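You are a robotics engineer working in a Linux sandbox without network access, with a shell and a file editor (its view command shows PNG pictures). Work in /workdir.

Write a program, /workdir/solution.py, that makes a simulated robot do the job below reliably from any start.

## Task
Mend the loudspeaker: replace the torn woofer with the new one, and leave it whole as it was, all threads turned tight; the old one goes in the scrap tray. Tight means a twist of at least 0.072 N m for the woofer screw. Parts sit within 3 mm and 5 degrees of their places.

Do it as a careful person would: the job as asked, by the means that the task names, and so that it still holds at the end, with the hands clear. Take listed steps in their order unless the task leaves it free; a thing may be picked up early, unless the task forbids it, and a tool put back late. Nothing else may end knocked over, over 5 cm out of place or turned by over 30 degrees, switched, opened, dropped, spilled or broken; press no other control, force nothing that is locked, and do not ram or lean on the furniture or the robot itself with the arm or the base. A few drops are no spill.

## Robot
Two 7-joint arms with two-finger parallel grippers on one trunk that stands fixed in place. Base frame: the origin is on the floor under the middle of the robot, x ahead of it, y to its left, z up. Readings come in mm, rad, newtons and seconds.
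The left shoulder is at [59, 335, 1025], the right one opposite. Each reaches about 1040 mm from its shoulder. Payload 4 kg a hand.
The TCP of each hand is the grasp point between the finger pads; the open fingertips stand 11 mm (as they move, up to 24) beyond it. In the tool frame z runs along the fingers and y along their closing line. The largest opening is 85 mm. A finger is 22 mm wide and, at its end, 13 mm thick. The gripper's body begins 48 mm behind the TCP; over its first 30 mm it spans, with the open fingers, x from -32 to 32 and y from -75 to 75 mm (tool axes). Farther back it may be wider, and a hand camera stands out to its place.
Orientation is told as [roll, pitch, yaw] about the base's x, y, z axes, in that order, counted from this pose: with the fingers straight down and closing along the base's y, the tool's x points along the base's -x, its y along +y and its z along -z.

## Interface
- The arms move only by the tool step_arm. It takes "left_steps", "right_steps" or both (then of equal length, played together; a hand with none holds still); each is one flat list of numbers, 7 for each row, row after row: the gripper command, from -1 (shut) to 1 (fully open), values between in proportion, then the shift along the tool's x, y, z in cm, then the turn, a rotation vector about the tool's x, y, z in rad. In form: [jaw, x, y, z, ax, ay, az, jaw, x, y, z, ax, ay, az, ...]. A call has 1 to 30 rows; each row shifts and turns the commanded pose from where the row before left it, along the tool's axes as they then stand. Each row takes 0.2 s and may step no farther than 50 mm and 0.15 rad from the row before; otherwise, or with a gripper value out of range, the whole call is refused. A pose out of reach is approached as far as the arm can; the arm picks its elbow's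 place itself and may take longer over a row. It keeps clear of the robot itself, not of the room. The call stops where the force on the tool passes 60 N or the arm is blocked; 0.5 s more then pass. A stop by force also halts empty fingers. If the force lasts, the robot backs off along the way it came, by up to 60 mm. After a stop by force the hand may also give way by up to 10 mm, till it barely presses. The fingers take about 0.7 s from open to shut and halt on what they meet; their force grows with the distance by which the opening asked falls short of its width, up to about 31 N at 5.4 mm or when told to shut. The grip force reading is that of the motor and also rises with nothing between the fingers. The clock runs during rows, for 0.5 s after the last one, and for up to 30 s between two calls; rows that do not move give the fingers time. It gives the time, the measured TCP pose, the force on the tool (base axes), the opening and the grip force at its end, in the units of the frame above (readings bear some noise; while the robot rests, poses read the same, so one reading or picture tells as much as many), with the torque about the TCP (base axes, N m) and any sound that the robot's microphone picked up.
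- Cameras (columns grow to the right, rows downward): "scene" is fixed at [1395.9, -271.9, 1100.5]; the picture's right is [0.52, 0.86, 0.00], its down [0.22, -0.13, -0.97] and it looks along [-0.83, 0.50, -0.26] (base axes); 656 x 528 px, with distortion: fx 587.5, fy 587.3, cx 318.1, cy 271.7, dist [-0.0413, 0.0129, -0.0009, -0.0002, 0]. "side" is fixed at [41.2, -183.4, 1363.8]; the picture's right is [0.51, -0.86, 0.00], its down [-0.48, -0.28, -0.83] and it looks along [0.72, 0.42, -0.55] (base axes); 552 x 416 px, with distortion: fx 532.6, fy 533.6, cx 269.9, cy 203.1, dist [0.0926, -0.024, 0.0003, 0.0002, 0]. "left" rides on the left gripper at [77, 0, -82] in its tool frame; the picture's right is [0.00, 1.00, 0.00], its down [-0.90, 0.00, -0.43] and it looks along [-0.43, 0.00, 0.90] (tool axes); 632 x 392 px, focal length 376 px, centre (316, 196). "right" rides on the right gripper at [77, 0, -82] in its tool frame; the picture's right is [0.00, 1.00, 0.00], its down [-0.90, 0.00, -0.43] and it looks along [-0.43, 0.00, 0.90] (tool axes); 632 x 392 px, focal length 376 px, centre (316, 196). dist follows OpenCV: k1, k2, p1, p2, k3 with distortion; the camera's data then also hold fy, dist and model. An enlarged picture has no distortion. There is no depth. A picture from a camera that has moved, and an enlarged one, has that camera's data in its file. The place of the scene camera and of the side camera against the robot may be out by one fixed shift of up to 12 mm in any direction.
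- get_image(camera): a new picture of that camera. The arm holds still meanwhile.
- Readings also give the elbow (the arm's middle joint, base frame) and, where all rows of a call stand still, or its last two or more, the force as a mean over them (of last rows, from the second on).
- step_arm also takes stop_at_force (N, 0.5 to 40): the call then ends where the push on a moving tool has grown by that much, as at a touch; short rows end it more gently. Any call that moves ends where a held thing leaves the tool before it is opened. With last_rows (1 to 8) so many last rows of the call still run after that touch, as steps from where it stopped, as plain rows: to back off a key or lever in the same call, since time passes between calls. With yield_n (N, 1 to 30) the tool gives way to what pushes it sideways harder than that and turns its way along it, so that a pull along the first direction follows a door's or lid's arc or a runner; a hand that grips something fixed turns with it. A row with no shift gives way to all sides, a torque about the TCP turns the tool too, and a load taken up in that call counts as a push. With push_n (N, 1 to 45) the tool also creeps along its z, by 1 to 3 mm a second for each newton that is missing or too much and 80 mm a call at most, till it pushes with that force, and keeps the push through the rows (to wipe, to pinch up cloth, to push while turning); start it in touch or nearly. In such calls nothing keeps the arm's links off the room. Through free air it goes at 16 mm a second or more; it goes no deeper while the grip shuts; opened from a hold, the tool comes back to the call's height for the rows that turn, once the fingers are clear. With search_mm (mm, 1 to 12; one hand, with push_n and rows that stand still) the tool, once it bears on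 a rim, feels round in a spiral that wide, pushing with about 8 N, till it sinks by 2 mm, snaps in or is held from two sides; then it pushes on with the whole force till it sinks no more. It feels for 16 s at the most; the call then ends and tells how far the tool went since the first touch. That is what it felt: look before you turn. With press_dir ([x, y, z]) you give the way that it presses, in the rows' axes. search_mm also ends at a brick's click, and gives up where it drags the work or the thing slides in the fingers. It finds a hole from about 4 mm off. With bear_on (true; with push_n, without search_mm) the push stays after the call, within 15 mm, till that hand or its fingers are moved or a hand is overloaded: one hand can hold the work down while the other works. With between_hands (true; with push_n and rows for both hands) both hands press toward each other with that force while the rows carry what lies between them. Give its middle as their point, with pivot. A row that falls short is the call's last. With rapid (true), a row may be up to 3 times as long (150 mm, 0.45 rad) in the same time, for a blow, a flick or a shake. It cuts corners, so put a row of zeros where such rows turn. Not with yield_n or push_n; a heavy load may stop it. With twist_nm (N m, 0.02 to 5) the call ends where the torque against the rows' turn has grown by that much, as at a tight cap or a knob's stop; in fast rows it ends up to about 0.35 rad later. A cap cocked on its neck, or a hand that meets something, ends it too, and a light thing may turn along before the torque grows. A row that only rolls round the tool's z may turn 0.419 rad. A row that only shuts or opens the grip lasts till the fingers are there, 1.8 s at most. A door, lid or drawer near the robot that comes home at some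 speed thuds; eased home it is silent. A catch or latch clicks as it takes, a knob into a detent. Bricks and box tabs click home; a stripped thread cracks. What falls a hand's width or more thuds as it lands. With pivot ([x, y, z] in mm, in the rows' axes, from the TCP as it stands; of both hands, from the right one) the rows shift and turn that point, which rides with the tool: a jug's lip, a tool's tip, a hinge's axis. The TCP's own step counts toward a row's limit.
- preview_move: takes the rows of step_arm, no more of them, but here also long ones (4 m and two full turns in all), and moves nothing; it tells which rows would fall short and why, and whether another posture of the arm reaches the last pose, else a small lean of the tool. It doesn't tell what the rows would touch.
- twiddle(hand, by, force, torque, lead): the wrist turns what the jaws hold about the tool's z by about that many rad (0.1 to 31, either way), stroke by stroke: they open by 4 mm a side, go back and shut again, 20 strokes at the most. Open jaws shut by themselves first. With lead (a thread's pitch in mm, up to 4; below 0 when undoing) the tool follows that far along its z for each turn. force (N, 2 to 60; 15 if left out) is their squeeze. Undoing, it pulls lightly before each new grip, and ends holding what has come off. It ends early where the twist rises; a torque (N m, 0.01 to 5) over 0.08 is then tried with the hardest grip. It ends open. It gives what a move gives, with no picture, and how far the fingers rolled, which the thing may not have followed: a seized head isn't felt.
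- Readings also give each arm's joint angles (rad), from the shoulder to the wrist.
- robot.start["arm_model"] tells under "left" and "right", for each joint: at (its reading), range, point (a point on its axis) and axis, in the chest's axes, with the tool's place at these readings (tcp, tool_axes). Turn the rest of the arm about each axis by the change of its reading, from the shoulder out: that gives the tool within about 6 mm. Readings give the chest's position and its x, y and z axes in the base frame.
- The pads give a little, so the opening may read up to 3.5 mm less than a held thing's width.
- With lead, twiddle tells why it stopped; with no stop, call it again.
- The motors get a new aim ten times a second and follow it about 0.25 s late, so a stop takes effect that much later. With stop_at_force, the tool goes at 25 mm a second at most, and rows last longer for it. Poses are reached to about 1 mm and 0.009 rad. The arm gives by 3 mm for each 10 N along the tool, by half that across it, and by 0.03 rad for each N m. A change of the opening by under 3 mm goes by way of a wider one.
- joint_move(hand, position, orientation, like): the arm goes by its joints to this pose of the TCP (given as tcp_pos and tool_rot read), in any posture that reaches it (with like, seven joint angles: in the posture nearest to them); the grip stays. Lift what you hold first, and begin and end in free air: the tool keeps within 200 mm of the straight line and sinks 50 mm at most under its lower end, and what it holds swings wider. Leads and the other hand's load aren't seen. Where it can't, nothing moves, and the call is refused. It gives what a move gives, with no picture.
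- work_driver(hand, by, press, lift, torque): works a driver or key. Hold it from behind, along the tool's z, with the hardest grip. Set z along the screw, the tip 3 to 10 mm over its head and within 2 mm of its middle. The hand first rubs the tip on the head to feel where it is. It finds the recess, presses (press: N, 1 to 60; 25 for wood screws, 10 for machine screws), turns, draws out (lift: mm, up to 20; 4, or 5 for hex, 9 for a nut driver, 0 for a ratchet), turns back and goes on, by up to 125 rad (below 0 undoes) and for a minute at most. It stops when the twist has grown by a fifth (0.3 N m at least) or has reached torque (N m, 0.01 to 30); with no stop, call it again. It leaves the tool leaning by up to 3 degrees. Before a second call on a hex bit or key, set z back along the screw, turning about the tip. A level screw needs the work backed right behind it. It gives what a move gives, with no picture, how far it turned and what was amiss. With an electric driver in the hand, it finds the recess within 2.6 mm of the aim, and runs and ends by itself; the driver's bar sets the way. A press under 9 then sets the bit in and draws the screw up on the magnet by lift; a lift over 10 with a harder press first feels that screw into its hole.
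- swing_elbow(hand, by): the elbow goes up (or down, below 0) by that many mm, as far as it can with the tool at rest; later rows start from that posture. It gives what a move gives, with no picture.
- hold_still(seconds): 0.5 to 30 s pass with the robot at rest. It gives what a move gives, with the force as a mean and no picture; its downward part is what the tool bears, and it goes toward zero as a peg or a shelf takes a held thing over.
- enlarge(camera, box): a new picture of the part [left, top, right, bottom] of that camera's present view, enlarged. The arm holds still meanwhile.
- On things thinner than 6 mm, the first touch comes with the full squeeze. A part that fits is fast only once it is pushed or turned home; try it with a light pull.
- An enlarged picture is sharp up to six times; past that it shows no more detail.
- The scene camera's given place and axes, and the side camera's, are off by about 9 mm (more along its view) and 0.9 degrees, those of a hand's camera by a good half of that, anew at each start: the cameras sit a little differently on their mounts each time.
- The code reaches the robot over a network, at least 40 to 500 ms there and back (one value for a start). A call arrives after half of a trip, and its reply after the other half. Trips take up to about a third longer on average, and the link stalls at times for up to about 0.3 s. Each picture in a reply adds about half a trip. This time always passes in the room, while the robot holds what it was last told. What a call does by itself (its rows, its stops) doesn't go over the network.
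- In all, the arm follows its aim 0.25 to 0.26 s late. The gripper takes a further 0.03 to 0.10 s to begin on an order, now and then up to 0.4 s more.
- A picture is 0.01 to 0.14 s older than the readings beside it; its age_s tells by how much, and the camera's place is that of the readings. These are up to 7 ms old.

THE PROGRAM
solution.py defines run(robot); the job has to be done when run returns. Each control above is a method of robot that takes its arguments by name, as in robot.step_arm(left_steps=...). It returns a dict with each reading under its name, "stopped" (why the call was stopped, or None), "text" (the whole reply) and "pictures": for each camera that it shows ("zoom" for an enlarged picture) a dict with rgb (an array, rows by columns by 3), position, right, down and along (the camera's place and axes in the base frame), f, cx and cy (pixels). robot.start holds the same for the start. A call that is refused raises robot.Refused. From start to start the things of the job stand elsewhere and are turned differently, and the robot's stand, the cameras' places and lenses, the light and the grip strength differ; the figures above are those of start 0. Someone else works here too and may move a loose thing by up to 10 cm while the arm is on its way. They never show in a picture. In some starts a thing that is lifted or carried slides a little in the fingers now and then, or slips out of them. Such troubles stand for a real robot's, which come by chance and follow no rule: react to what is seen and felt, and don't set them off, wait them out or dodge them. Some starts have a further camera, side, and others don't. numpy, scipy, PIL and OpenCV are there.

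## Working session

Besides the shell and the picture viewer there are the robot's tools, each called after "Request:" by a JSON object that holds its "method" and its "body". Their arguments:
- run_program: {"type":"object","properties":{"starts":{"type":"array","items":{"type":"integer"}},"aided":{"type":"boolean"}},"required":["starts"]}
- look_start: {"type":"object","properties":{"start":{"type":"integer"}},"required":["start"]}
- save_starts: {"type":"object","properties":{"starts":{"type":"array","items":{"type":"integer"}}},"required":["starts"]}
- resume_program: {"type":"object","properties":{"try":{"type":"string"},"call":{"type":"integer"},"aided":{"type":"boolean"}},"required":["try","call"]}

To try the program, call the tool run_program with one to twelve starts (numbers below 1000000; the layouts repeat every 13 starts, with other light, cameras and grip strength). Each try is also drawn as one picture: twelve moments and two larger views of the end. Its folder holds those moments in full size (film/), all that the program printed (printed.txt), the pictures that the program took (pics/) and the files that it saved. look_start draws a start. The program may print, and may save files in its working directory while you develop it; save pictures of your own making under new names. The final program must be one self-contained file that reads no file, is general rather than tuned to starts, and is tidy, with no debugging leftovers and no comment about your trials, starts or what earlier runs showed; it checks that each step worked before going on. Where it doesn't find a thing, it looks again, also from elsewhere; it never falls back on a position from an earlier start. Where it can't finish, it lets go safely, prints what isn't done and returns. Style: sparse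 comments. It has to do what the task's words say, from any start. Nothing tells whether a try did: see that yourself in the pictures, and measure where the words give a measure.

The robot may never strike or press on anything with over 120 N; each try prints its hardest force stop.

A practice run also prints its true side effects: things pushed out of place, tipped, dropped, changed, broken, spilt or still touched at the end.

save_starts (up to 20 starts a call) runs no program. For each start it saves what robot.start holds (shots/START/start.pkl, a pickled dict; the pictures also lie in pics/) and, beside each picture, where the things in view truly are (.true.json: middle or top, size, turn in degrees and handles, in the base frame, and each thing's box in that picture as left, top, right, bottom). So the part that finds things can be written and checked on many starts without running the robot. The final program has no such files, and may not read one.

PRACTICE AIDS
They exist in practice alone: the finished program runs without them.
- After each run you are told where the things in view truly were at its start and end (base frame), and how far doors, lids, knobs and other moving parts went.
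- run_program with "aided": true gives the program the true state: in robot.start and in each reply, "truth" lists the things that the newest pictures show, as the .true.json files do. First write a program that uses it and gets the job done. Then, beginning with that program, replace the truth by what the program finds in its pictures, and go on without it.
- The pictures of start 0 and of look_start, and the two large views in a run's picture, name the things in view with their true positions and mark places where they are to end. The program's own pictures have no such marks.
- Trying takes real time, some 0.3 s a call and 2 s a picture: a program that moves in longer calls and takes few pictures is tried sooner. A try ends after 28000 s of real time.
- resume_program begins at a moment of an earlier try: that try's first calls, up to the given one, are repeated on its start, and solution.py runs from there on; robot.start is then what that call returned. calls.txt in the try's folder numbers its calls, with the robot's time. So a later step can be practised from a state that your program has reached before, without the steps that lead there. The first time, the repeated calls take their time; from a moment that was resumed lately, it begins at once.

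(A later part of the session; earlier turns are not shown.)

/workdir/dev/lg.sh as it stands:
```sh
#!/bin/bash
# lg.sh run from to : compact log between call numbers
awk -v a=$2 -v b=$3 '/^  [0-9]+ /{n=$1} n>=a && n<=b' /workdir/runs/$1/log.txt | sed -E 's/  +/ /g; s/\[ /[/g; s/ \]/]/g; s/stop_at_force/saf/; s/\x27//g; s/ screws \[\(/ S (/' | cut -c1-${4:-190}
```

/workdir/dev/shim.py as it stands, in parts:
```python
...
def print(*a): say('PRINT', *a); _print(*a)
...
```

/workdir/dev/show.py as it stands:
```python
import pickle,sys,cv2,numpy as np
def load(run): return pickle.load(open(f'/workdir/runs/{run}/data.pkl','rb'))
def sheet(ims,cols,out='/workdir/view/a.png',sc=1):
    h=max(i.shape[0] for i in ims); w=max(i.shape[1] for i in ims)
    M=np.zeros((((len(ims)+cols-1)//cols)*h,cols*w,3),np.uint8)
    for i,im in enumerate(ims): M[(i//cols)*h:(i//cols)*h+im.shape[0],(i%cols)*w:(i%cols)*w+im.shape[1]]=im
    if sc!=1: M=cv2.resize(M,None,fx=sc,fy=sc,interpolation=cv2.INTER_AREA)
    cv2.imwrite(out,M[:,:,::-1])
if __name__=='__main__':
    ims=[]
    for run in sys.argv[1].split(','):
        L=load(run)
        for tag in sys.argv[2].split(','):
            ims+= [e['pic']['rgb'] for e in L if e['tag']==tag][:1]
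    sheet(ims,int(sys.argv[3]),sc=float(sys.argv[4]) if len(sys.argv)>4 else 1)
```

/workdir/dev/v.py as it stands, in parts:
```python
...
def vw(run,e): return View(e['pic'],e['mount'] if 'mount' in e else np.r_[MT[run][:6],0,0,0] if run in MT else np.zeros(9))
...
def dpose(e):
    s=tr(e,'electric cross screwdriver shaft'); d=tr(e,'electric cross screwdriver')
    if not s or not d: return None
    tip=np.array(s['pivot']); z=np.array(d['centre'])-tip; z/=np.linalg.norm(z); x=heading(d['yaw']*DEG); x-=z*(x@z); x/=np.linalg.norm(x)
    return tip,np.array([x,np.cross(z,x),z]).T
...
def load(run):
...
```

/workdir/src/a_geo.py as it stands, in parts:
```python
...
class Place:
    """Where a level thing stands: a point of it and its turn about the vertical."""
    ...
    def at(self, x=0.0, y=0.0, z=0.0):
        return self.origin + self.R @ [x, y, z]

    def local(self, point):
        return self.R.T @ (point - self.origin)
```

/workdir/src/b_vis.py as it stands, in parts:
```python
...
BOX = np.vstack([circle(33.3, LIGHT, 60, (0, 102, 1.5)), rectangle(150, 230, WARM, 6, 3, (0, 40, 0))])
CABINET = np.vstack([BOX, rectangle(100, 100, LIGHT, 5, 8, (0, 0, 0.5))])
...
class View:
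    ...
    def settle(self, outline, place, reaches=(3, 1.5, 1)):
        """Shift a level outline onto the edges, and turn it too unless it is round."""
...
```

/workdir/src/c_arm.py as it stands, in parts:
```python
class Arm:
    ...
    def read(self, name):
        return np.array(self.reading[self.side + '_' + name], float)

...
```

```bash
cd /workdir && dev/lg.sh 026_start54 255 266 220; echo; dev/lg.sh 026_start47 303 316 220; echo; dev/lg.sh 026_start58 300 310 220; tail -2 runs/026_start*/printed.txt | grep -v '^$' | paste - - ; ls runs | grep start29
```

```text
 255 get_image insert_screw/pick_screw/find_cabinet
# settle CABINET [629.61 21.08 869.98] 3.1 sup 0.66
# cabinet [629.61 21.08 869.98] 3.08 sup 0.66 err [-0.48 0.03 -0.02] 3.0 S ([-38.8, -39.1, 2.0], 0), ([-54.4, 136.0, 8.0], 0), ([39.4, -38.3, 2.0], 0), ([55.7, 135.1, 8.0], 0)]
 256 388 insert_screw/pick_screw l 7 [669.5 -16.3 915.3] F [0.4 -0.5 0.4] Tz -0.03 w 24.1 
 257 enlarge insert_screw/pick_screw/see_head
# search SCREW_HEAD [666.28 -22.36 882.98] 0.0 sup 0.53
# head [-4.38 -6.6] true (array([0.35, 0.77, -2.98]), 0)
 258 389 insert_screw/pick_screw l 2 [665.2 -21.9 910.6] F [0.4 1. 0.2] Tz -0.05 w 24.1 
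# put miss [-0.33 0.42 -0.43]
 259 391 insert_screw/pick_screw l 4 {saf: 3} [665.4 -21.8 902.1] F [-0.9 -0.1 -0.4] Tz -0.01 w 24.1 
 260 392 insert_screw/pick_screw l 2 [665.3 -22.1 901.3] F [0. -0.1 -0.1] Tz 0.0 w 24.1 
# put miss [-0.14 0.36 0.27]
 261 394 insert_screw/pick_screw l 4 [665.9 -15.7 901.8] F [-3.5 7.3 2.2] Tz 0.01 w 8.4 
 262 395 insert_screw/pick_screw l 5 {saf: 6} [666. -15.7 901.8] F [-0.1 0. 0.1] Tz -0.01 w 8.4 !! [TOUCH]
 263 398 insert_screw/pick_screw l 13 [667.5 -18.8 903.1] F [5.3 -4.5 0.7] Tz -0.01 w 8.4 
 264 400 insert_screw/pick_screw l 5 {saf: 6} [665.5 -15.2 910.9] F [0.5 -0.4 0.1] Tz 0.0 w 0.2 !! [stopped in row 5 (left hand): the held thing left the tool; the commanded pose is now the measured one]
PRINT not done: the hand lost what it held

 303 488 take_driver l 30 [403. 189.5 1014.7] F [-0.1 -0.6 -0.1] Tz 0.01 w 70.1 
 304 490 take_driver l 6 [373.5 205.5 990.4] F [0. 1.3 0.] Tz -0.02 w 70.1 
 305 get_image take_driver
# free DRIVER [376.29 206.21 745.51] sup 0.99
 306 491 take_driver l 2 [372. 205.8 989.4] F [-0.6 0.5 0.1] Tz -0.02 w 70.1 
 307 494 take_driver l 8 {saf: 5} [372.3 206.2 957.] F [-0.5 -0.3 -0.1] Tz 0.01 w 70.1 
 308 495 take_driver l 2 [372.1 206. 954.4] F [0.6 0.1 0.2] Tz -0.01 w 70.1 
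 309 496 take_driver l 2 [371.4 205.2 953.3] F [-0.6 0.2 0.1] Tz 0.01 w 70.1 
# put miss [0.07 -0.53 0.85]
 310 498 take_driver l 5 [371.7 205.1 953.5] F [0.1 -0.6 0.5] Tz 0.0 w 42.0 
 311 501 take_driver l 9 [372.2 205. 1047.3] F [0.2 0. -3.1] Tz -0.01 w 42.0 
 312 get_image take_driver
# free DRIVER [376.42 205.77 839.58] sup 0.95
# driver [89.13 0.92 187.66] [-0.43 -0. -0.9] err [-0.58 -0.23 -0.42]
 313 507 take_driver l 23 [340.1 0.2 1087.8] F [-0.4 0.2 -2.4] Tz 0.04 w 42.0 
# dock [374.76 206.06 809.86] 26.57054079372342
 314 get_image set_way/green_shows
# free DRIVER [340.48 0.41 880.06] sup 0.95
# driver [89.31 0.88 187.69] [-0.43 -0. -0.9] err [0.48 0.41 -0.95]
 315 511 set_way l 16 [340.9 0.5 1087.6] F [0.1 0.2 0.3] Tz -0.03 w 0.1 !! [heard: thud, stopped in row 16 (left hand): the held thing left the tool; the commanded pose is now the measured one]
PRINT not done: the hand lost what it held

 300 579 take_driver l 30 [377.4 212.6 993.6] F [0.7 1.4 0.4] Tz 0.0 w 70.2 
 301 580 take_driver l 1 [377.6 212.6 993.9] F [0.4 -0.1 0.4] Tz 0.0 w 70.2 
 302 get_image take_driver
# free DRIVER [378.72 213.6 745.05] sup 0.95
 303 582 take_driver l 2 [379.3 212.8 987.5] F [-0.6 -0.8 -0.4] Tz 0.02 w 70.2 
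 304 585 take_driver l 8 {saf: 5} [379.2 212.8 954.9] F [-0.3 0.3 1.2] Tz 0.01 w 70.2 
 305 586 take_driver l 2 [379.3 213.5 952.6] F [-0.3 0.6 -0.7] Tz 0.03 w 70.2 
# put miss [-0.22 0.18 0.55]
 306 588 take_driver l 5 [379.7 212.7 952.9] F [0.5 -0.1 2.3] Tz -0.02 w 42.0 
 307 592 take_driver l 9 [379. 213.4 1045.8] F [-0.7 0.3 -3.4] Tz -0.02 w 42.0 
 308 get_image take_driver
# free DRIVER [376.73 213.62 838.48] sup 0.95
# driver [82.5 0.16 189.69] [-0.4 -0. -0.92] err [-0.27 -0.38 0.48]
 309 596 take_driver l 16 [343.9 18.2 1087.9] F [-0.5 -0.3 0.8] Tz 0.0 w 0.0 !! [heard: thud, thud, thud, thud, stopped in row 16 (left hand): the held thing left the tool; the commanded pose is now the measured one]
PRINT not done: the hand lost what it held
024_start29
025_start29tail: option used in invalid context -- 2
```

```bash
cd /workdir && dev/lg.sh 026_start55 318 440 170 | grep -v '^# free\|^# put\|get_image\|^# settle'
```

```text
 318 486 insert_screw/pick_screw l 4 {saf: 3} [736.5 237.6 905.9] F [0. -0.3 -0.3] Tz -0.04 w 23.8 
 319 487 insert_screw/pick_screw l 2 [736.1 238.2 903.9] F [-0.6 0.5 -0.4] Tz 0.0 w 23.8 
 320 488 insert_screw/pick_screw l 2 [737. 238.9 903.8] F [0.1 0.3 0.8] Tz 0.01 w 23.8 
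 321 490 insert_screw/pick_screw l 4 [736.6 238.9 904.2] F [-0.5 0. -0.7] Tz 0.0 w 8.8 
 322 491 insert_screw/pick_screw l 5 {saf: 6} [736.3 239.8 915.7] F [0.1 -0.9 0.] Tz -0.01 w 8.8 
 323 492 insert_screw/pick_screw l 2 [736.4 239. 924.5] F [1.1 0.3 -0.3] Tz 0.01 w 8.8 
 324 494 insert_screw/carry_screw l 6 [720.7 141.4 913.] F [0. 1. 0.8] Tz -0.03 w 8.8 
 325 enlarge insert_screw/carry_screw/see_head
# search SCREW_HEAD [722.79 142.08 894.97] 0.0 sup 1.00
# head [1.3 0.6] true (array([-0.5 , 0.53, 1.03]), 1)
 327 496 insert_screw/feed l 2 [720.6 141.6 907.6] F [-0.3 0.6 -0.2] Tz 0.02 w 8.8 
 328 497 insert_screw/feed l 2 [720.3 140.8 907.8] F [-0.4 0. 0.] Tz -0.02 w 8.8 
 329 498 insert_screw/feed l 2 [719.3 141.3 907.4] F [0.4 -0.2 0.1] Tz 0.04 w 8.8 
 330 499 insert_screw/feed l 2 [719.3 141.1 907.3] F [-0.5 -0.6 -0.2] Tz 0.0 w 8.8 
 331 502 insert_screw/feed l 10 {saf: 1.5} [720.1 140.4 897.3] F [0.5 0.5 -0.7] Tz 0.02 w 8.8 !! [TOUCH]
# feed True [0.32 -0.49 -0.9]
 332 504 insert_screw/release_screw l 4 [720.1 140.4 897.3] F [-0.4 -0.3 0.1] Tz 0.0 w 23.7 
 333 505 insert_screw/release_screw l 3 [720.4 141.1 911.5] F [0.3 -0.3 0.] Tz 0.01 w 23.7 
 334 enlarge insert_screw/see_head
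# search SCREW_HEAD [720.77 140.67 880.17] 0.0 sup 0.88
# head [0.19 -0.33] true (array([0.43, -1. , -0.17]), 0)
 335 508 insert_screw/pick_screw/find_cabinet l 7 [660.1 137.3 1030.6] F [0.4 0.6 0.] Tz -0.02 w 23.7 
# cabinet [681.31 102.26 870.17] -0.52 sup 0.64 err [-0.69 0.26 0.17] 0.0 S ([-39.0, -39.6, 1.8], 0), ([-55.6, 136.2, 7.8], 0), ([39.0, -38.9, 1.8], 0), ([39.3, 38.1, 1.8
 337 511 insert_screw/pick_screw l 11 [626.1 239.3 918.] F [0.2 0.4 -0.2] Tz -0.02 w 23.7 
 338 enlarge insert_screw/pick_screw/see_head
# search SCREW_HEAD [626.94 239.75 886.17] 0.0 sup 0.91
# head [-0.28 -0.33] true (array([-0.22, -1.08, -0.17]), 0)
 339 512 insert_screw/pick_screw l 2 [626.4 239.6 914.3] F [-0.1 0.2 -0.9] Tz 0.02 w 23.7 
 340 514 insert_screw/pick_screw l 4 {saf: 3} [626.2 238.9 905.4] F [0.2 0. -0.7] Tz -0.01 w 23.7 
 341 515 insert_screw/pick_screw l 2 [626.1 238.9 903.6] F [-0.1 0.7 -0.4] Tz 0.0 w 23.7 
 342 516 insert_screw/pick_screw l 4 [626. 238.9 903.6] F [-0.1 -0.2 -0.2] Tz -0.02 w 8.6 
 343 518 insert_screw/pick_screw l 5 {saf: 6} [625.8 238.4 916.6] F [0. -0.4 -0.2] Tz 0.0 w 8.6 
 344 519 insert_screw/pick_screw l 2 [625.5 238.9 925.9] F [-0.4 -0.4 -0.3] Tz -0.01 w 8.6 
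 345 522 insert_screw/carry_screw l 11 [640.7 141.8 910.6] F [-0.2 -0.5 0.5] Tz 0.0 w 8.6 
 346 enlarge insert_screw/carry_screw/see_head
# search SCREW_HEAD [641.57 142.11 893.18] 0.0 sup 1.00
# head [-0.44 0.17] true (array([-0.01, 0.05, -0.18]), 1)
 348 524 insert_screw/feed l 2 [641. 140.7 906.6] F [-0.1 -0.6 -0.9] Tz 0.01 w 8.6 
 349 525 insert_screw/feed l 2 [642. 141.4 905.5] F [0.6 -0.5 -0.4] Tz 0.0 w 8.6 
 350 526 insert_screw/feed l 2 [641.8 141.5 906.7] F [0.6 0. -0.3] Tz -0.02 w 8.6 
 351 527 insert_screw/feed l 2 [641.8 141.4 907.8] F [-0.2 0. 0.3] Tz 0.02 w 8.6 
 352 530 insert_screw/feed l 10 {saf: 1.5} [641.6 141.1 897.6] F [-0.2 0.6 0.] Tz 0.01 w 8.6 !! [TOUCH]
# feed True [0.27 -0.36 0.01]
 353 532 insert_screw/release_screw l 4 [641.6 141.1 897.6] F [-0.4 0.1 0.] Tz 0.0 w 23.9 
 354 533 insert_screw/release_screw l 3 [641.3 141. 911.7] F [-0.5 -0.6 -0.1] Tz 0.0 w 23.9 
 355 enlarge insert_screw/see_head
# search SCREW_HEAD [642.55 141.64 880.17] 0.0 sup 0.94
# head [-0.12 0.02] true (array([0.33, -0.61, -0.17]), 0)
 356 540 take_driver l 30 [451.8 225.3 1014.4] F [0.2 0.6 0.6] Tz -0.03 w 70.3 
 357 541 take_driver l 4 [439.1 229.9 992.1] F [-0.3 0.5 -0.3] Tz 0.0 w 70.3 
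 359 543 take_driver l 2 [438.6 231.2 987.4] F [0.2 -0.2 0.2] Tz 0.02 w 70.3 
 360 545 take_driver l 8 {saf: 5} [437.7 232.8 954.5] F [0.1 0.3 0.5] Tz -0.01 w 70.3 
 361 546 take_driver l 2 [438. 232.7 953.1] F [0.2 1.2 -1.7] Tz 0.0 w 70.3 
 362 548 take_driver l 5 [438.1 232.7 953.4] F [0.5 0.5 0.5] Tz 0.0 w 42.0 
 363 551 take_driver l 9 [437.2 233.5 1047.1] F [-0.1 0. -3.5] Tz -0.01 w 42.0 
# driver [84.07 2. 189.49] [-0.41 -0.01 -0.91] err [-0.11 0.8 -0.05]
 365 556 take_driver l 22 [340.3 -0.6 1089.2] F [-0.3 0.8 -2.2] Tz 0.03 w 42.0 
# dock [438.34 231.73 810.17] 21.69913779660789
# driver [84.45 1.96 189.72] [-0.41 -0.01 -0.91] err [0.33 0.24 -0.45]
 367 560 set_way l 16 [338.8 0.5 1087.6] F [-0.6 0.5 -3.6] Tz 0.03 w 42.0 
# driver [84.15 1.97 189.54] [-0.41 -0.01 -0.91] err [-0.05 0.36 0.11]
 369 565 set_way r 16 [389.5 -140. 980.9] F [-0.2 0.5 -0.3] Tz -0.02 w 0.1 
 370 567 set_way r 7 [360.6 -60.9 980.3] F [-0.5 0. 0.1] Tz 0.03 w 0.1 
 371 568 set_way r 2 [361. -59.6 980.5] F [-0.6 0.1 1.4] Tz 0.0 w 0.1 
 372 571 set_way r 13 {saf: 7} [356.2 -43.5 981.2] F [0. 0.2 -0.4] Tz -0.01 w 0.1 !! [heard: click]
 373 576 set_way r 19 [298.3 -429.8 1148.3] F [-0.8 -1.5 0.] Tz 0.0 w 0.1 
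# driver [84.15 1.94 189.55] [-0.41 -0.01 -0.91] err [-0.17 0.39 -0.]
 375 579 tighten/seat_bit/find_cabinet l 11 [625.8 -11. 1124.1] F [0. 0.3 -3.8] Tz 0.02 w 42.0 
# cabinet [680.82 101.82 870.17] -0.55 sup 0.51 err [-1.18 -0.18 0.17] 0.0 S ([-38.4, -39.2, 1.8], 0), ([-38.2, 38.8, 1.8], 0), ([39.5, -38.4, 1.8], 0), ([38.8, 38.6, 1.8
# driver [84.1 1.94 189.52] [-0.41 -0.01 -0.91] err [0.08 0.65 0.66]
 377 581 tighten/seat_bit l 7 [641.3 141.1 1100.3] F [-0.4 -1.1 -3.1] Tz 0.01 w 42.0 
# driver [84.12 1.94 189.53] [-0.41 -0.01 -0.91] err [-0.27 0.33 0.59]
 379 583 tighten/seat_bit l 2 [641.9 140.8 1091.6] F [0.4 0.8 -3.9] Tz 0.0 w 42.0 
 380 585 tighten/seat_bit l 7 {push_n: 3} [641.7 140.9 1085.2] F [0.2 0.7 1.2] Tz 0.02 w 42.0 
# tip [0.23 0.36 7.66]
 381 587 tighten l 8 {push_n: 12} [641.3 140.8 1082.9] F [-0.2 0.8 8.6] Tz 0.04 w 42.0 
# tip [0.68 0.32 5.37]
 382 592 tighten l 30 {push_n: 10, twist_nm: 0.13} [641.3 140.3 1079.5] F [-0.3 -0.8 0.] Tz 0.05 w 42.0 !! [TWIST stopped in row 24 ]
# tip [0.68 0.03 1.97]
 383 594 tighten l 10 {push_n: 4, twist_nm: 0.13} [641.6 140.9 1079.6] F [-0.1 -0.1 -1.8] Tz 0.15 w 42.0 !! [TWIST stopped in row 4 (]
# tip [1.09 0.12 2.07]
 384 596 tighten/draw_bit l 7 [640.7 141.1 1108.5] F [0.2 0.2 -3.5] Tz 0.02 w 42.0 
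 385 598 tighten/seat_bit/find_cabinet l 7 [622.8 -12. 1123.1] F [0. 0. -2.4] Tz 0.0 w 42.0 
# cabinet [681.09 101.75 870.17] -0.49 sup 0.53 err [-0.91 -0.25 0.17] 0.0 S ([-38.8, -39.1, 1.8], 0), ([-38.4, 38.9, -3.2], 0), ([39.2, -38.4, 1.8], 0), ([39.6, 38.6, 1.
# driver [84.24 1.94 189.42] [-0.41 -0.01 -0.91] err [0.1 -0.23 -0.23]
 387 601 tighten/seat_bit l 7 [719.9 63.1 1099.2] F [-0.9 0.1 -3.9] Tz 0.01 w 42.0 
# driver [84.24 1.92 189.43] [-0.41 -0.01 -0.91] err [0.05 0.13 -0.12]
 389 602 tighten/seat_bit l 2 [720.1 61.6 1091.8] F [0.4 -0.3 -4.] Tz -0.01 w 42.0 
 390 603 tighten/seat_bit l 2 [719.4 62.1 1091.2] F [-0.2 -0.1 -2.5] Tz 0.0 w 42.0 
 391 605 tighten/seat_bit l 7 {push_n: 3} [719.3 62.4 1085.1] F [1.5 -0.1 0.6] Tz -0.01 w 42.0 
# tip [0.23 0.35 7.6]
 392 608 tighten l 8 {push_n: 12} [719. 62.4 1083.3] F [0. 0.1 8.1] Tz -0.02 w 42.0 
# tip [1.18 0.45 5.81]
 393 613 tighten l 30 {push_n: 10, twist_nm: 0.13} [719.1 62.1 1079.8] F [0.1 -0.5 -0.4] Tz 0.04 w 42.0 !! [TWIST stopped in row 25 ]
# tip [0.84 0.46 2.31]
 394 615 tighten l 10 {push_n: 4, twist_nm: 0.13} [718.7 62.5 1079.8] F [0.1 1. -1.5] Tz 0.2 w 42.0 !! [TWIST stopped in row 4 (]
# tip [0.93 0.37 2.31]
 395 617 tighten/draw_bit l 7 [718.3 62.9 1109.2] F [0.4 0.3 -3.1] Tz -0.03 w 42.0 
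 396 619 tighten/seat_bit/find_cabinet l 7 [623.7 -13. 1121.3] F [0.2 -0.4 -3.5] Tz 0.0 w 42.0 
# cabinet [680.62 101.63 870.17] -0.70 sup 0.52 err [0.32 -0.38 0.17] -1.0 S ([-38.2, -39.1, 1.8], 0), ([-39.1, 38.9, -3.2], 0), ([39.9, -39.1, -3.2], 0), ([38.9, 38.8, 1
# driver [84.42 1.84 189.31] [-0.41 -0.01 -0.91] err [0.63 0.09 0.23]
 398 622 tighten/seat_bit l 8 [720.5 141. 1097.9] F [0.6 0. -3.6] Tz 0.0 w 42.0 
# driver [84.48 1.86 189.34] [-0.41 -0.01 -0.91] err [0.66 0.71 0.52]
 400 623 tighten/seat_bit l 2 [719.7 139.6 1091.4] F [0.3 0.6 -3.4] Tz -0.05 w 42.0 
 401 625 tighten/seat_bit l 7 {push_n: 3} [719.3 139.6 1084.1] F [0.4 0.7 2.4] Tz -0.02 w 42.0 
# tip [0.01 -0.12 6.59]
 402 628 tighten l 8 {push_n: 12} [719.1 139.9 1082.7] F [-0.2 0.5 7.7] Tz 0.01 w 42.0 
# tip [0.65 0.27 5.2]
 403 632 tighten l 30 {push_n: 10, twist_nm: 0.13} [719.4 139.8 1079.4] F [-0.2 -0.3 -0.5] Tz 0.07 w 42.0 !! [TWIST stopped in row 22 ]
# tip [0.46 0.48 1.89]
 404 634 tighten l 10 {push_n: 4, twist_nm: 0.13} [719.2 140.3 1079.3] F [0.3 -0.1 -0.4] Tz 0.18 w 42.0 !! [TWIST stopped in row 4 (]
# tip [0.79 0.56 1.8]
 405 636 tighten/draw_bit l 7 [718.6 140. 1109.2] F [-0.5 0.2 -3.4] Tz 0.02 w 42.0 
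 406 639 tighten/seat_bit/find_cabinet l 8 [620.8 -14.5 1121.8] F [0.1 0.1 -2.5] Tz -0.02 w 42.0 
# cabinet [680.67 101.47 870.17] -0.64 sup 0.55 err [0.37 -0.53 0.17] -1.0 S ([-38.2, -38.9, 1.8], 0), ([-39.1, 39.1, -3.2], 0), ([39.8, -39.0, -3.2], 0), ([38.9, 39.0, -
# driver [84.4 1.84 189.32] [-0.41 -0.01 -0.91] err [0.59 0.51 0.65]
 408 641 tighten/seat_bit l 6 [642.1 65.1 1101.3] F [-0.4 0.4 -3.5] Tz -0.01 w 42.0 
# driver [84.44 1.82 189.32] [-0.41 -0.01 -0.91] err [0.5 0.17 -0.38]
 410 642 tighten/seat_bit l 2 [641. 63.2 1091.] F [-0.9 -0.1 -2.5] Tz 0.02 w 42.0 
 411 644 tighten/seat_bit l 7 {push_n: 3} [641.5 63.2 1085.2] F [-0.2 0.2 1.6] Tz -0.02 w 42.0 
# tip [0.78 0.32 7.72]
 412 647 tighten l 8 {push_n: 12} [640.7 63.4 1083.4] F [-0.2 0.3 7.6] Tz 0.02 w 42.0 
# tip [0.87 0.29 5.92]
 413 652 tighten l 30 {push_n: 10, twist_nm: 0.13} [641.4 62.8 1079.4] F [0.8 -0.4 -0.1] Tz 0.04 w 42.0 !! [TWIST stopped in row 25 ]
# tip [1.49 0.3 1.92]
 414 654 tighten l 10 {push_n: 4, twist_nm: 0.13} [641.1 63.2 1079.4] F [-0.2 -0.2 -1.8] Tz 0.19 w 42.0 !! [TWIST stopped in row 4 (]
# tip [1.62 0.21 1.93]
 415 656 tighten/draw_bit l 7 [641.1 62.9 1109.3] F [0.1 0.1 -3.1] Tz -0.01 w 42.0 
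 416 661 l 19 [339.9 0.6 1087.8] F [0.6 0.6 -3.3] Tz 0.04 w 42.0 
# driver [85.89 1.75 188.94] [-0.42 -0.01 -0.91] err [0.65 -0.49 0.02]
 418 666 set_way l 22 [339.4 0.7 1088.1] F [0.3 1.1 -2.9] Tz 0.04 w 42.0 
# driver [85.4 1.73 188.86] [-0.41 -0.01 -0.91] err [-0.15 0.01 0.4]
 420 670 set_way r 16 [389.7 -142.1 979.5] F [0.3 -0.3 0.2] Tz -0.02 w 0.1 
 421 672 set_way r 7 [361.7 -58.8 980.1] F [-0.2 -0.3 0.7] Tz 0.0 w 0.1 
 422 673 set_way r 2 [361.3 -58. 981.3] F [-0.4 -0.5 -0.3] Tz -0.03 w 0.1 
 423 677 set_way r 13 {saf: 7} [355.2 -42.8 981.5] F [-0.2 0.3 -0.2] Tz -0.02 w 0.1 !! [heard: click]
 424 681 set_way r 19 [297.2 -431.5 1149.3] F [-0.2 -0.9 0.2] Tz -0.01 w 0.1 
# driver [85.29 1.74 188.9] [-0.41 -0.01 -0.91] err [-0.36 0.47 0.4]
 426 687 stow_driver l 22 [338.8 1.6 1088.1] F [1. -0.5 -4.4] Tz 0.01 w 42.0 
 427 692 stow_driver l 21 [519.4 130.9 1058.1] F [-0.6 -0.5 -2.3] Tz -0.01 w 42.0 
# driver [85.27 1.78 188.93] [-0.41 -0.01 -0.91] err [0.11 0.18 0.23]
 429 enlarge stow_driver
# search BLOCK_HOLE [438.72 231.6 810.17] 0.0 sup 0.75
 430 694 stow_driver l 5 [438.9 232.9 1051.9] F [0.1 0.7 -3.5] Tz -0.02 w 42.0 
 431 695 stow_driver/feed l 4 [438.7 231.6 1021.1] F [-0.1 -1. -3.1] Tz 0.04 w 42.0 
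 432 700 stow_driver/feed l 21 {saf: 3} [439.4 231.2 997.4] F [0.2 0.4 -2.4] Tz 0.01 w 42.0 
# feed True [0.7 -0.47 -0.06]
 433 703 stow_driver l 11 {saf: 4} [437.6 231.3 956.7] F [0.5 -0.5 -2.9] Tz -0.01 w 42.0 
 434 705 stow_driver l 5 {saf: 3} [438.2 231.7 953.6] F [0.6 -0.5 -2.2] Tz 0.01 w 42.0 !! [TOUCH]
 435 706 stow_driver l 4 [438.2 231.7 953.6] F [-0.3 0.2 -0.1] Tz -0.02 w 69.0 
 436 708 stow_driver l 5 [437.6 232.5 1014.2] F [0.3 -0.8 -0.3] Tz 0.0 w 69.0 
 437 715 find_cabinet l 30 [658.1 137.1 1030.9] F [-0.4 0.4 -0.6] Tz 0.0 w 69.0 
 438 716 find_cabinet l 2 [658.1 137. 1031.] F [-0.1 0.4 -0.1] Tz -0.01 w 69.0 
# cabinet [680.42 102.05 870.17] -0.73 sup 0.64 err [0.12 0.04 0.17] -1.0 S ([-38.9, -39.5, -3.2], 0), ([-38.9, 38.5, -3.2], 0), ([39.1, -38.5, -3.2], 0), ([39.1, 39.5, -
 440 718 l 5 [658.3 136.4 1089.2] F [-0.1 -0.6 -0.3] Tz 0.0 w 68.5 
PRINT done
```

```bash
cd /workdir && ls runs/026_start47/film runs/025_start29/film | head -40; python - <<'E'
import cv2,glob,numpy as np
ims=[]
for r in ('026_start47','026_start58','025_start29'):
    im=cv2.imread(f'/workdir/runs/{r}/film.png'); print(im.shape)
    h=im.shape[0]; ims.append(im[-530:])
w=max(i.shape[1] for i in ims)
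cv2.imwrite('/workdir/view/a.png',np.vstack([np.pad(i,((0,0),(0,w-i.shape[1]),(0,0))) for i in ims]))
E
```

```text
runs/025_start29/film:
00_0s.png
01_18s.png
02_43s.png
03_67s.png
04_88s.png
05_115s.png
06_139s.png
07_178s.png
08_214s.png
09_254s.png
10_321s.png
11_372s.png

runs/026_start47/film:
00_0s.png
01_24s.png
02_56s.png
03_80s.png
04_106s.png
05_134s.png
06_171s.png
07_215s.png
08_270s.png
09_339s.png
10_419s.png
11_511s.png
(1000, 1280, 3)
(1000, 1280, 3)
(1000, 1280, 3)
```

View /workdir/view/a.png

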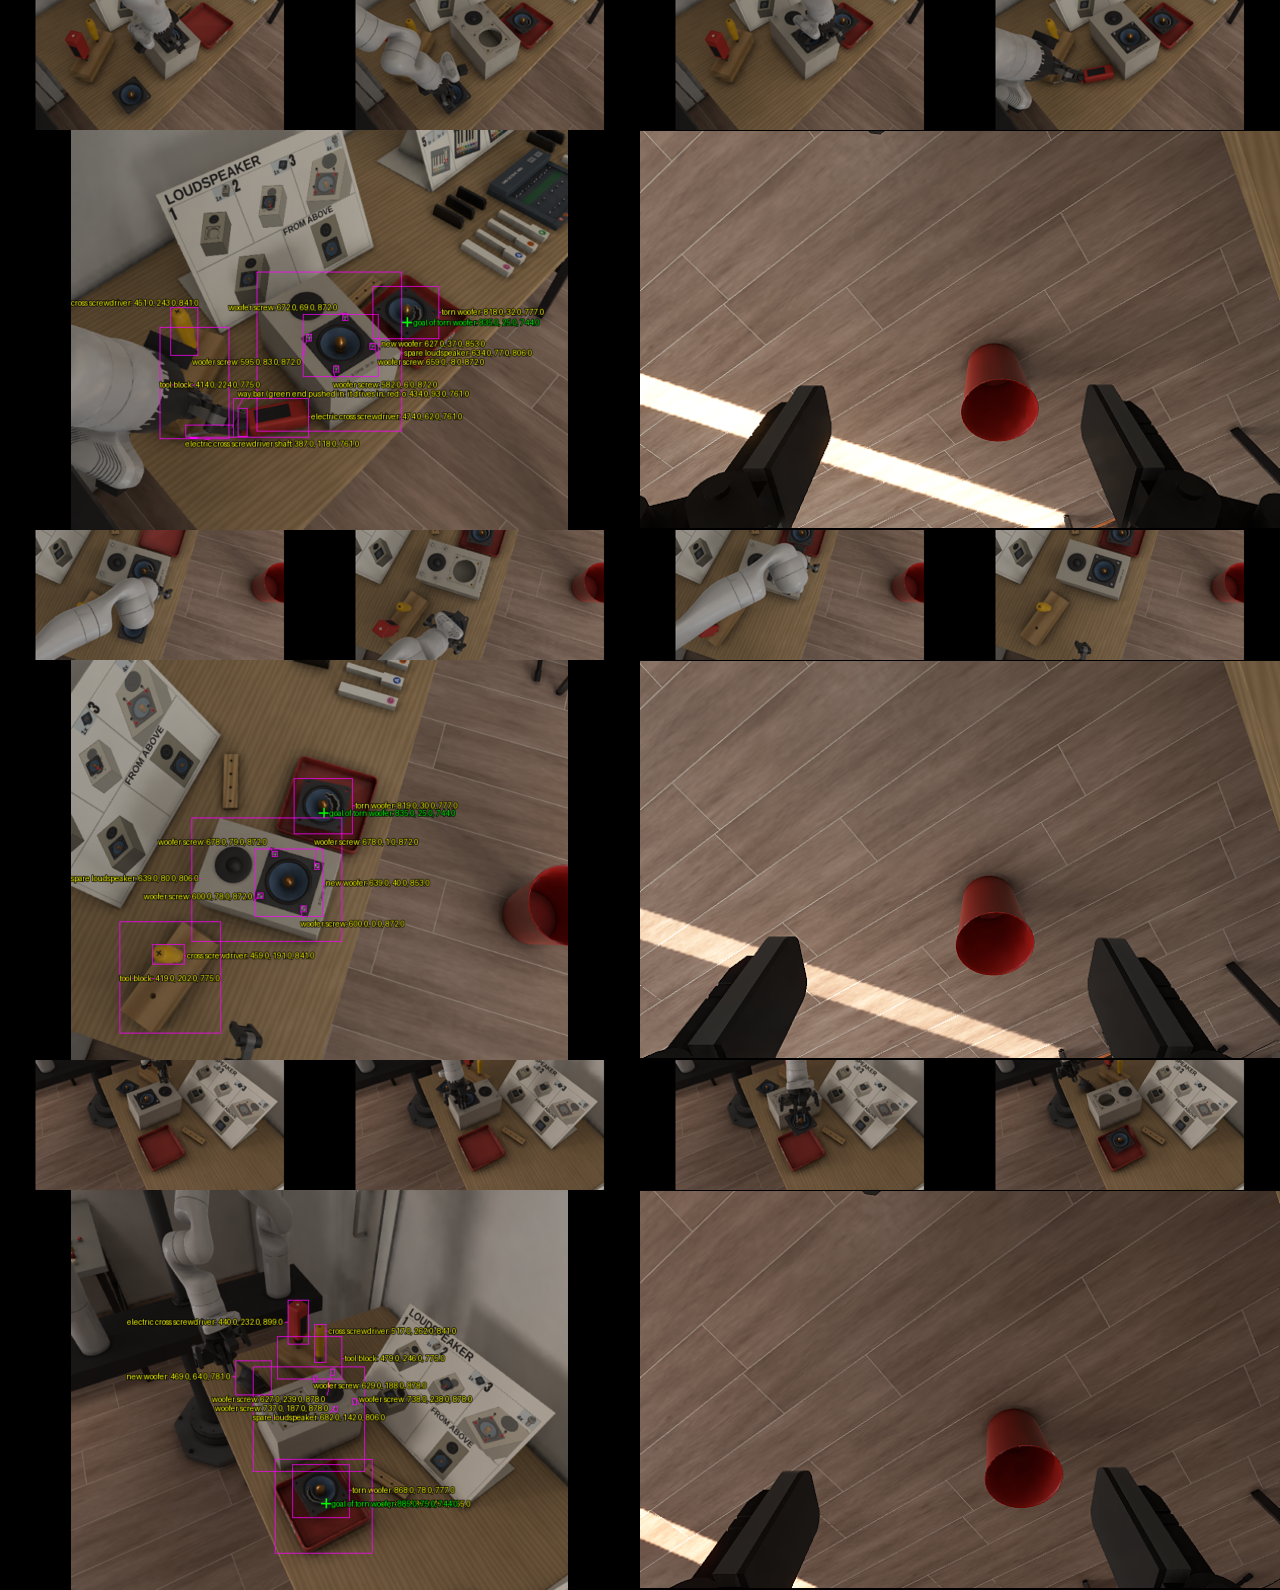

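```bash
cd /workdir && cat > /tmp/a.py <<'E'
exec(open('/workdir/dev/v.py').read())
import collections
res=collections.defaultdict(list)
for s in (46,47,48,49,50,51,52,53,54,55,56,58):
    run='026_start%d'%s
    L=load(run)
    for e in L:
        if e['kind']=='get_image' and e['tag'].endswith('seat_bit'):
            v=vw(run,e); c=Place(*e['cabinet']); d=dpose(e)
            if d is None: continue
            k=tuple(np.sign(c.local(d[0])[:2]).astype(int))
            q=c.local(d[0]); q[:2]=39*np.array(k); 
            g=Place(c.origin+[1.0,-1.0,0],c.yaw+0.005)
            for nm,o in (('BOX',BOX),('CAB',CABINET)):
                f=v.settle(o,g,(4,1.5,1))
                res[nm,k].append([*(f.at(*q[:2])-c.at(*q[:2]))[:2],f.support])
for k in sorted(res):
    a=np.array(res[k]); print(k,len(a),'mean',a.mean(0),'sd',a.std(0),'max',abs(a[:,:2]).max(0),'minsup %.2f'%a[:,2].min())
E
python /tmp/a.py
```

```text
('BOX', (np.int64(-1), np.int64(-1))) 21 mean [0.22 0.13 0.46] sd [0.42 0.23 0.06] max [0.76 0.6 ] minsup 0.38
('BOX', (np.int64(-1), np.int64(1))) 22 mean [0.55 0.19 0.44] sd [0.46 0.32 0.08] max [1.58 0.77] minsup 0.28
('BOX', (np.int64(1), np.int64(-1))) 23 mean [0.42 0.27 0.3 ] sd [0.37 0.29 0.08] max [1.23 0.98] minsup 0.19
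('BOX', (np.int64(1), np.int64(1))) 22 mean [0.29 0.48 0.27] sd [0.26 0.24 0.05] max [0.74 0.74] minsup 0.19
('CAB', (np.int64(-1), np.int64(-1))) 21 mean [0.07 0.1  0.46] sd [0.27 0.19 0.05] max [0.65 0.37] minsup 0.38
('CAB', (np.int64(-1), np.int64(1))) 22 mean [0.33 0.35 0.43] sd [0.35 0.37 0.06] max [1.09 1.13] minsup 0.34
('CAB', (np.int64(1), np.int64(-1))) 23 mean [0.24 0.17 0.29] sd [0.3  0.25 0.08] max [1.04 0.79] minsup 0.15
('CAB', (np.int64(1), np.int64(1))) 22 mean [0.22 0.47 0.22] sd [0.22 0.25 0.05] max [0.67 0.81] minsup 0.14
```

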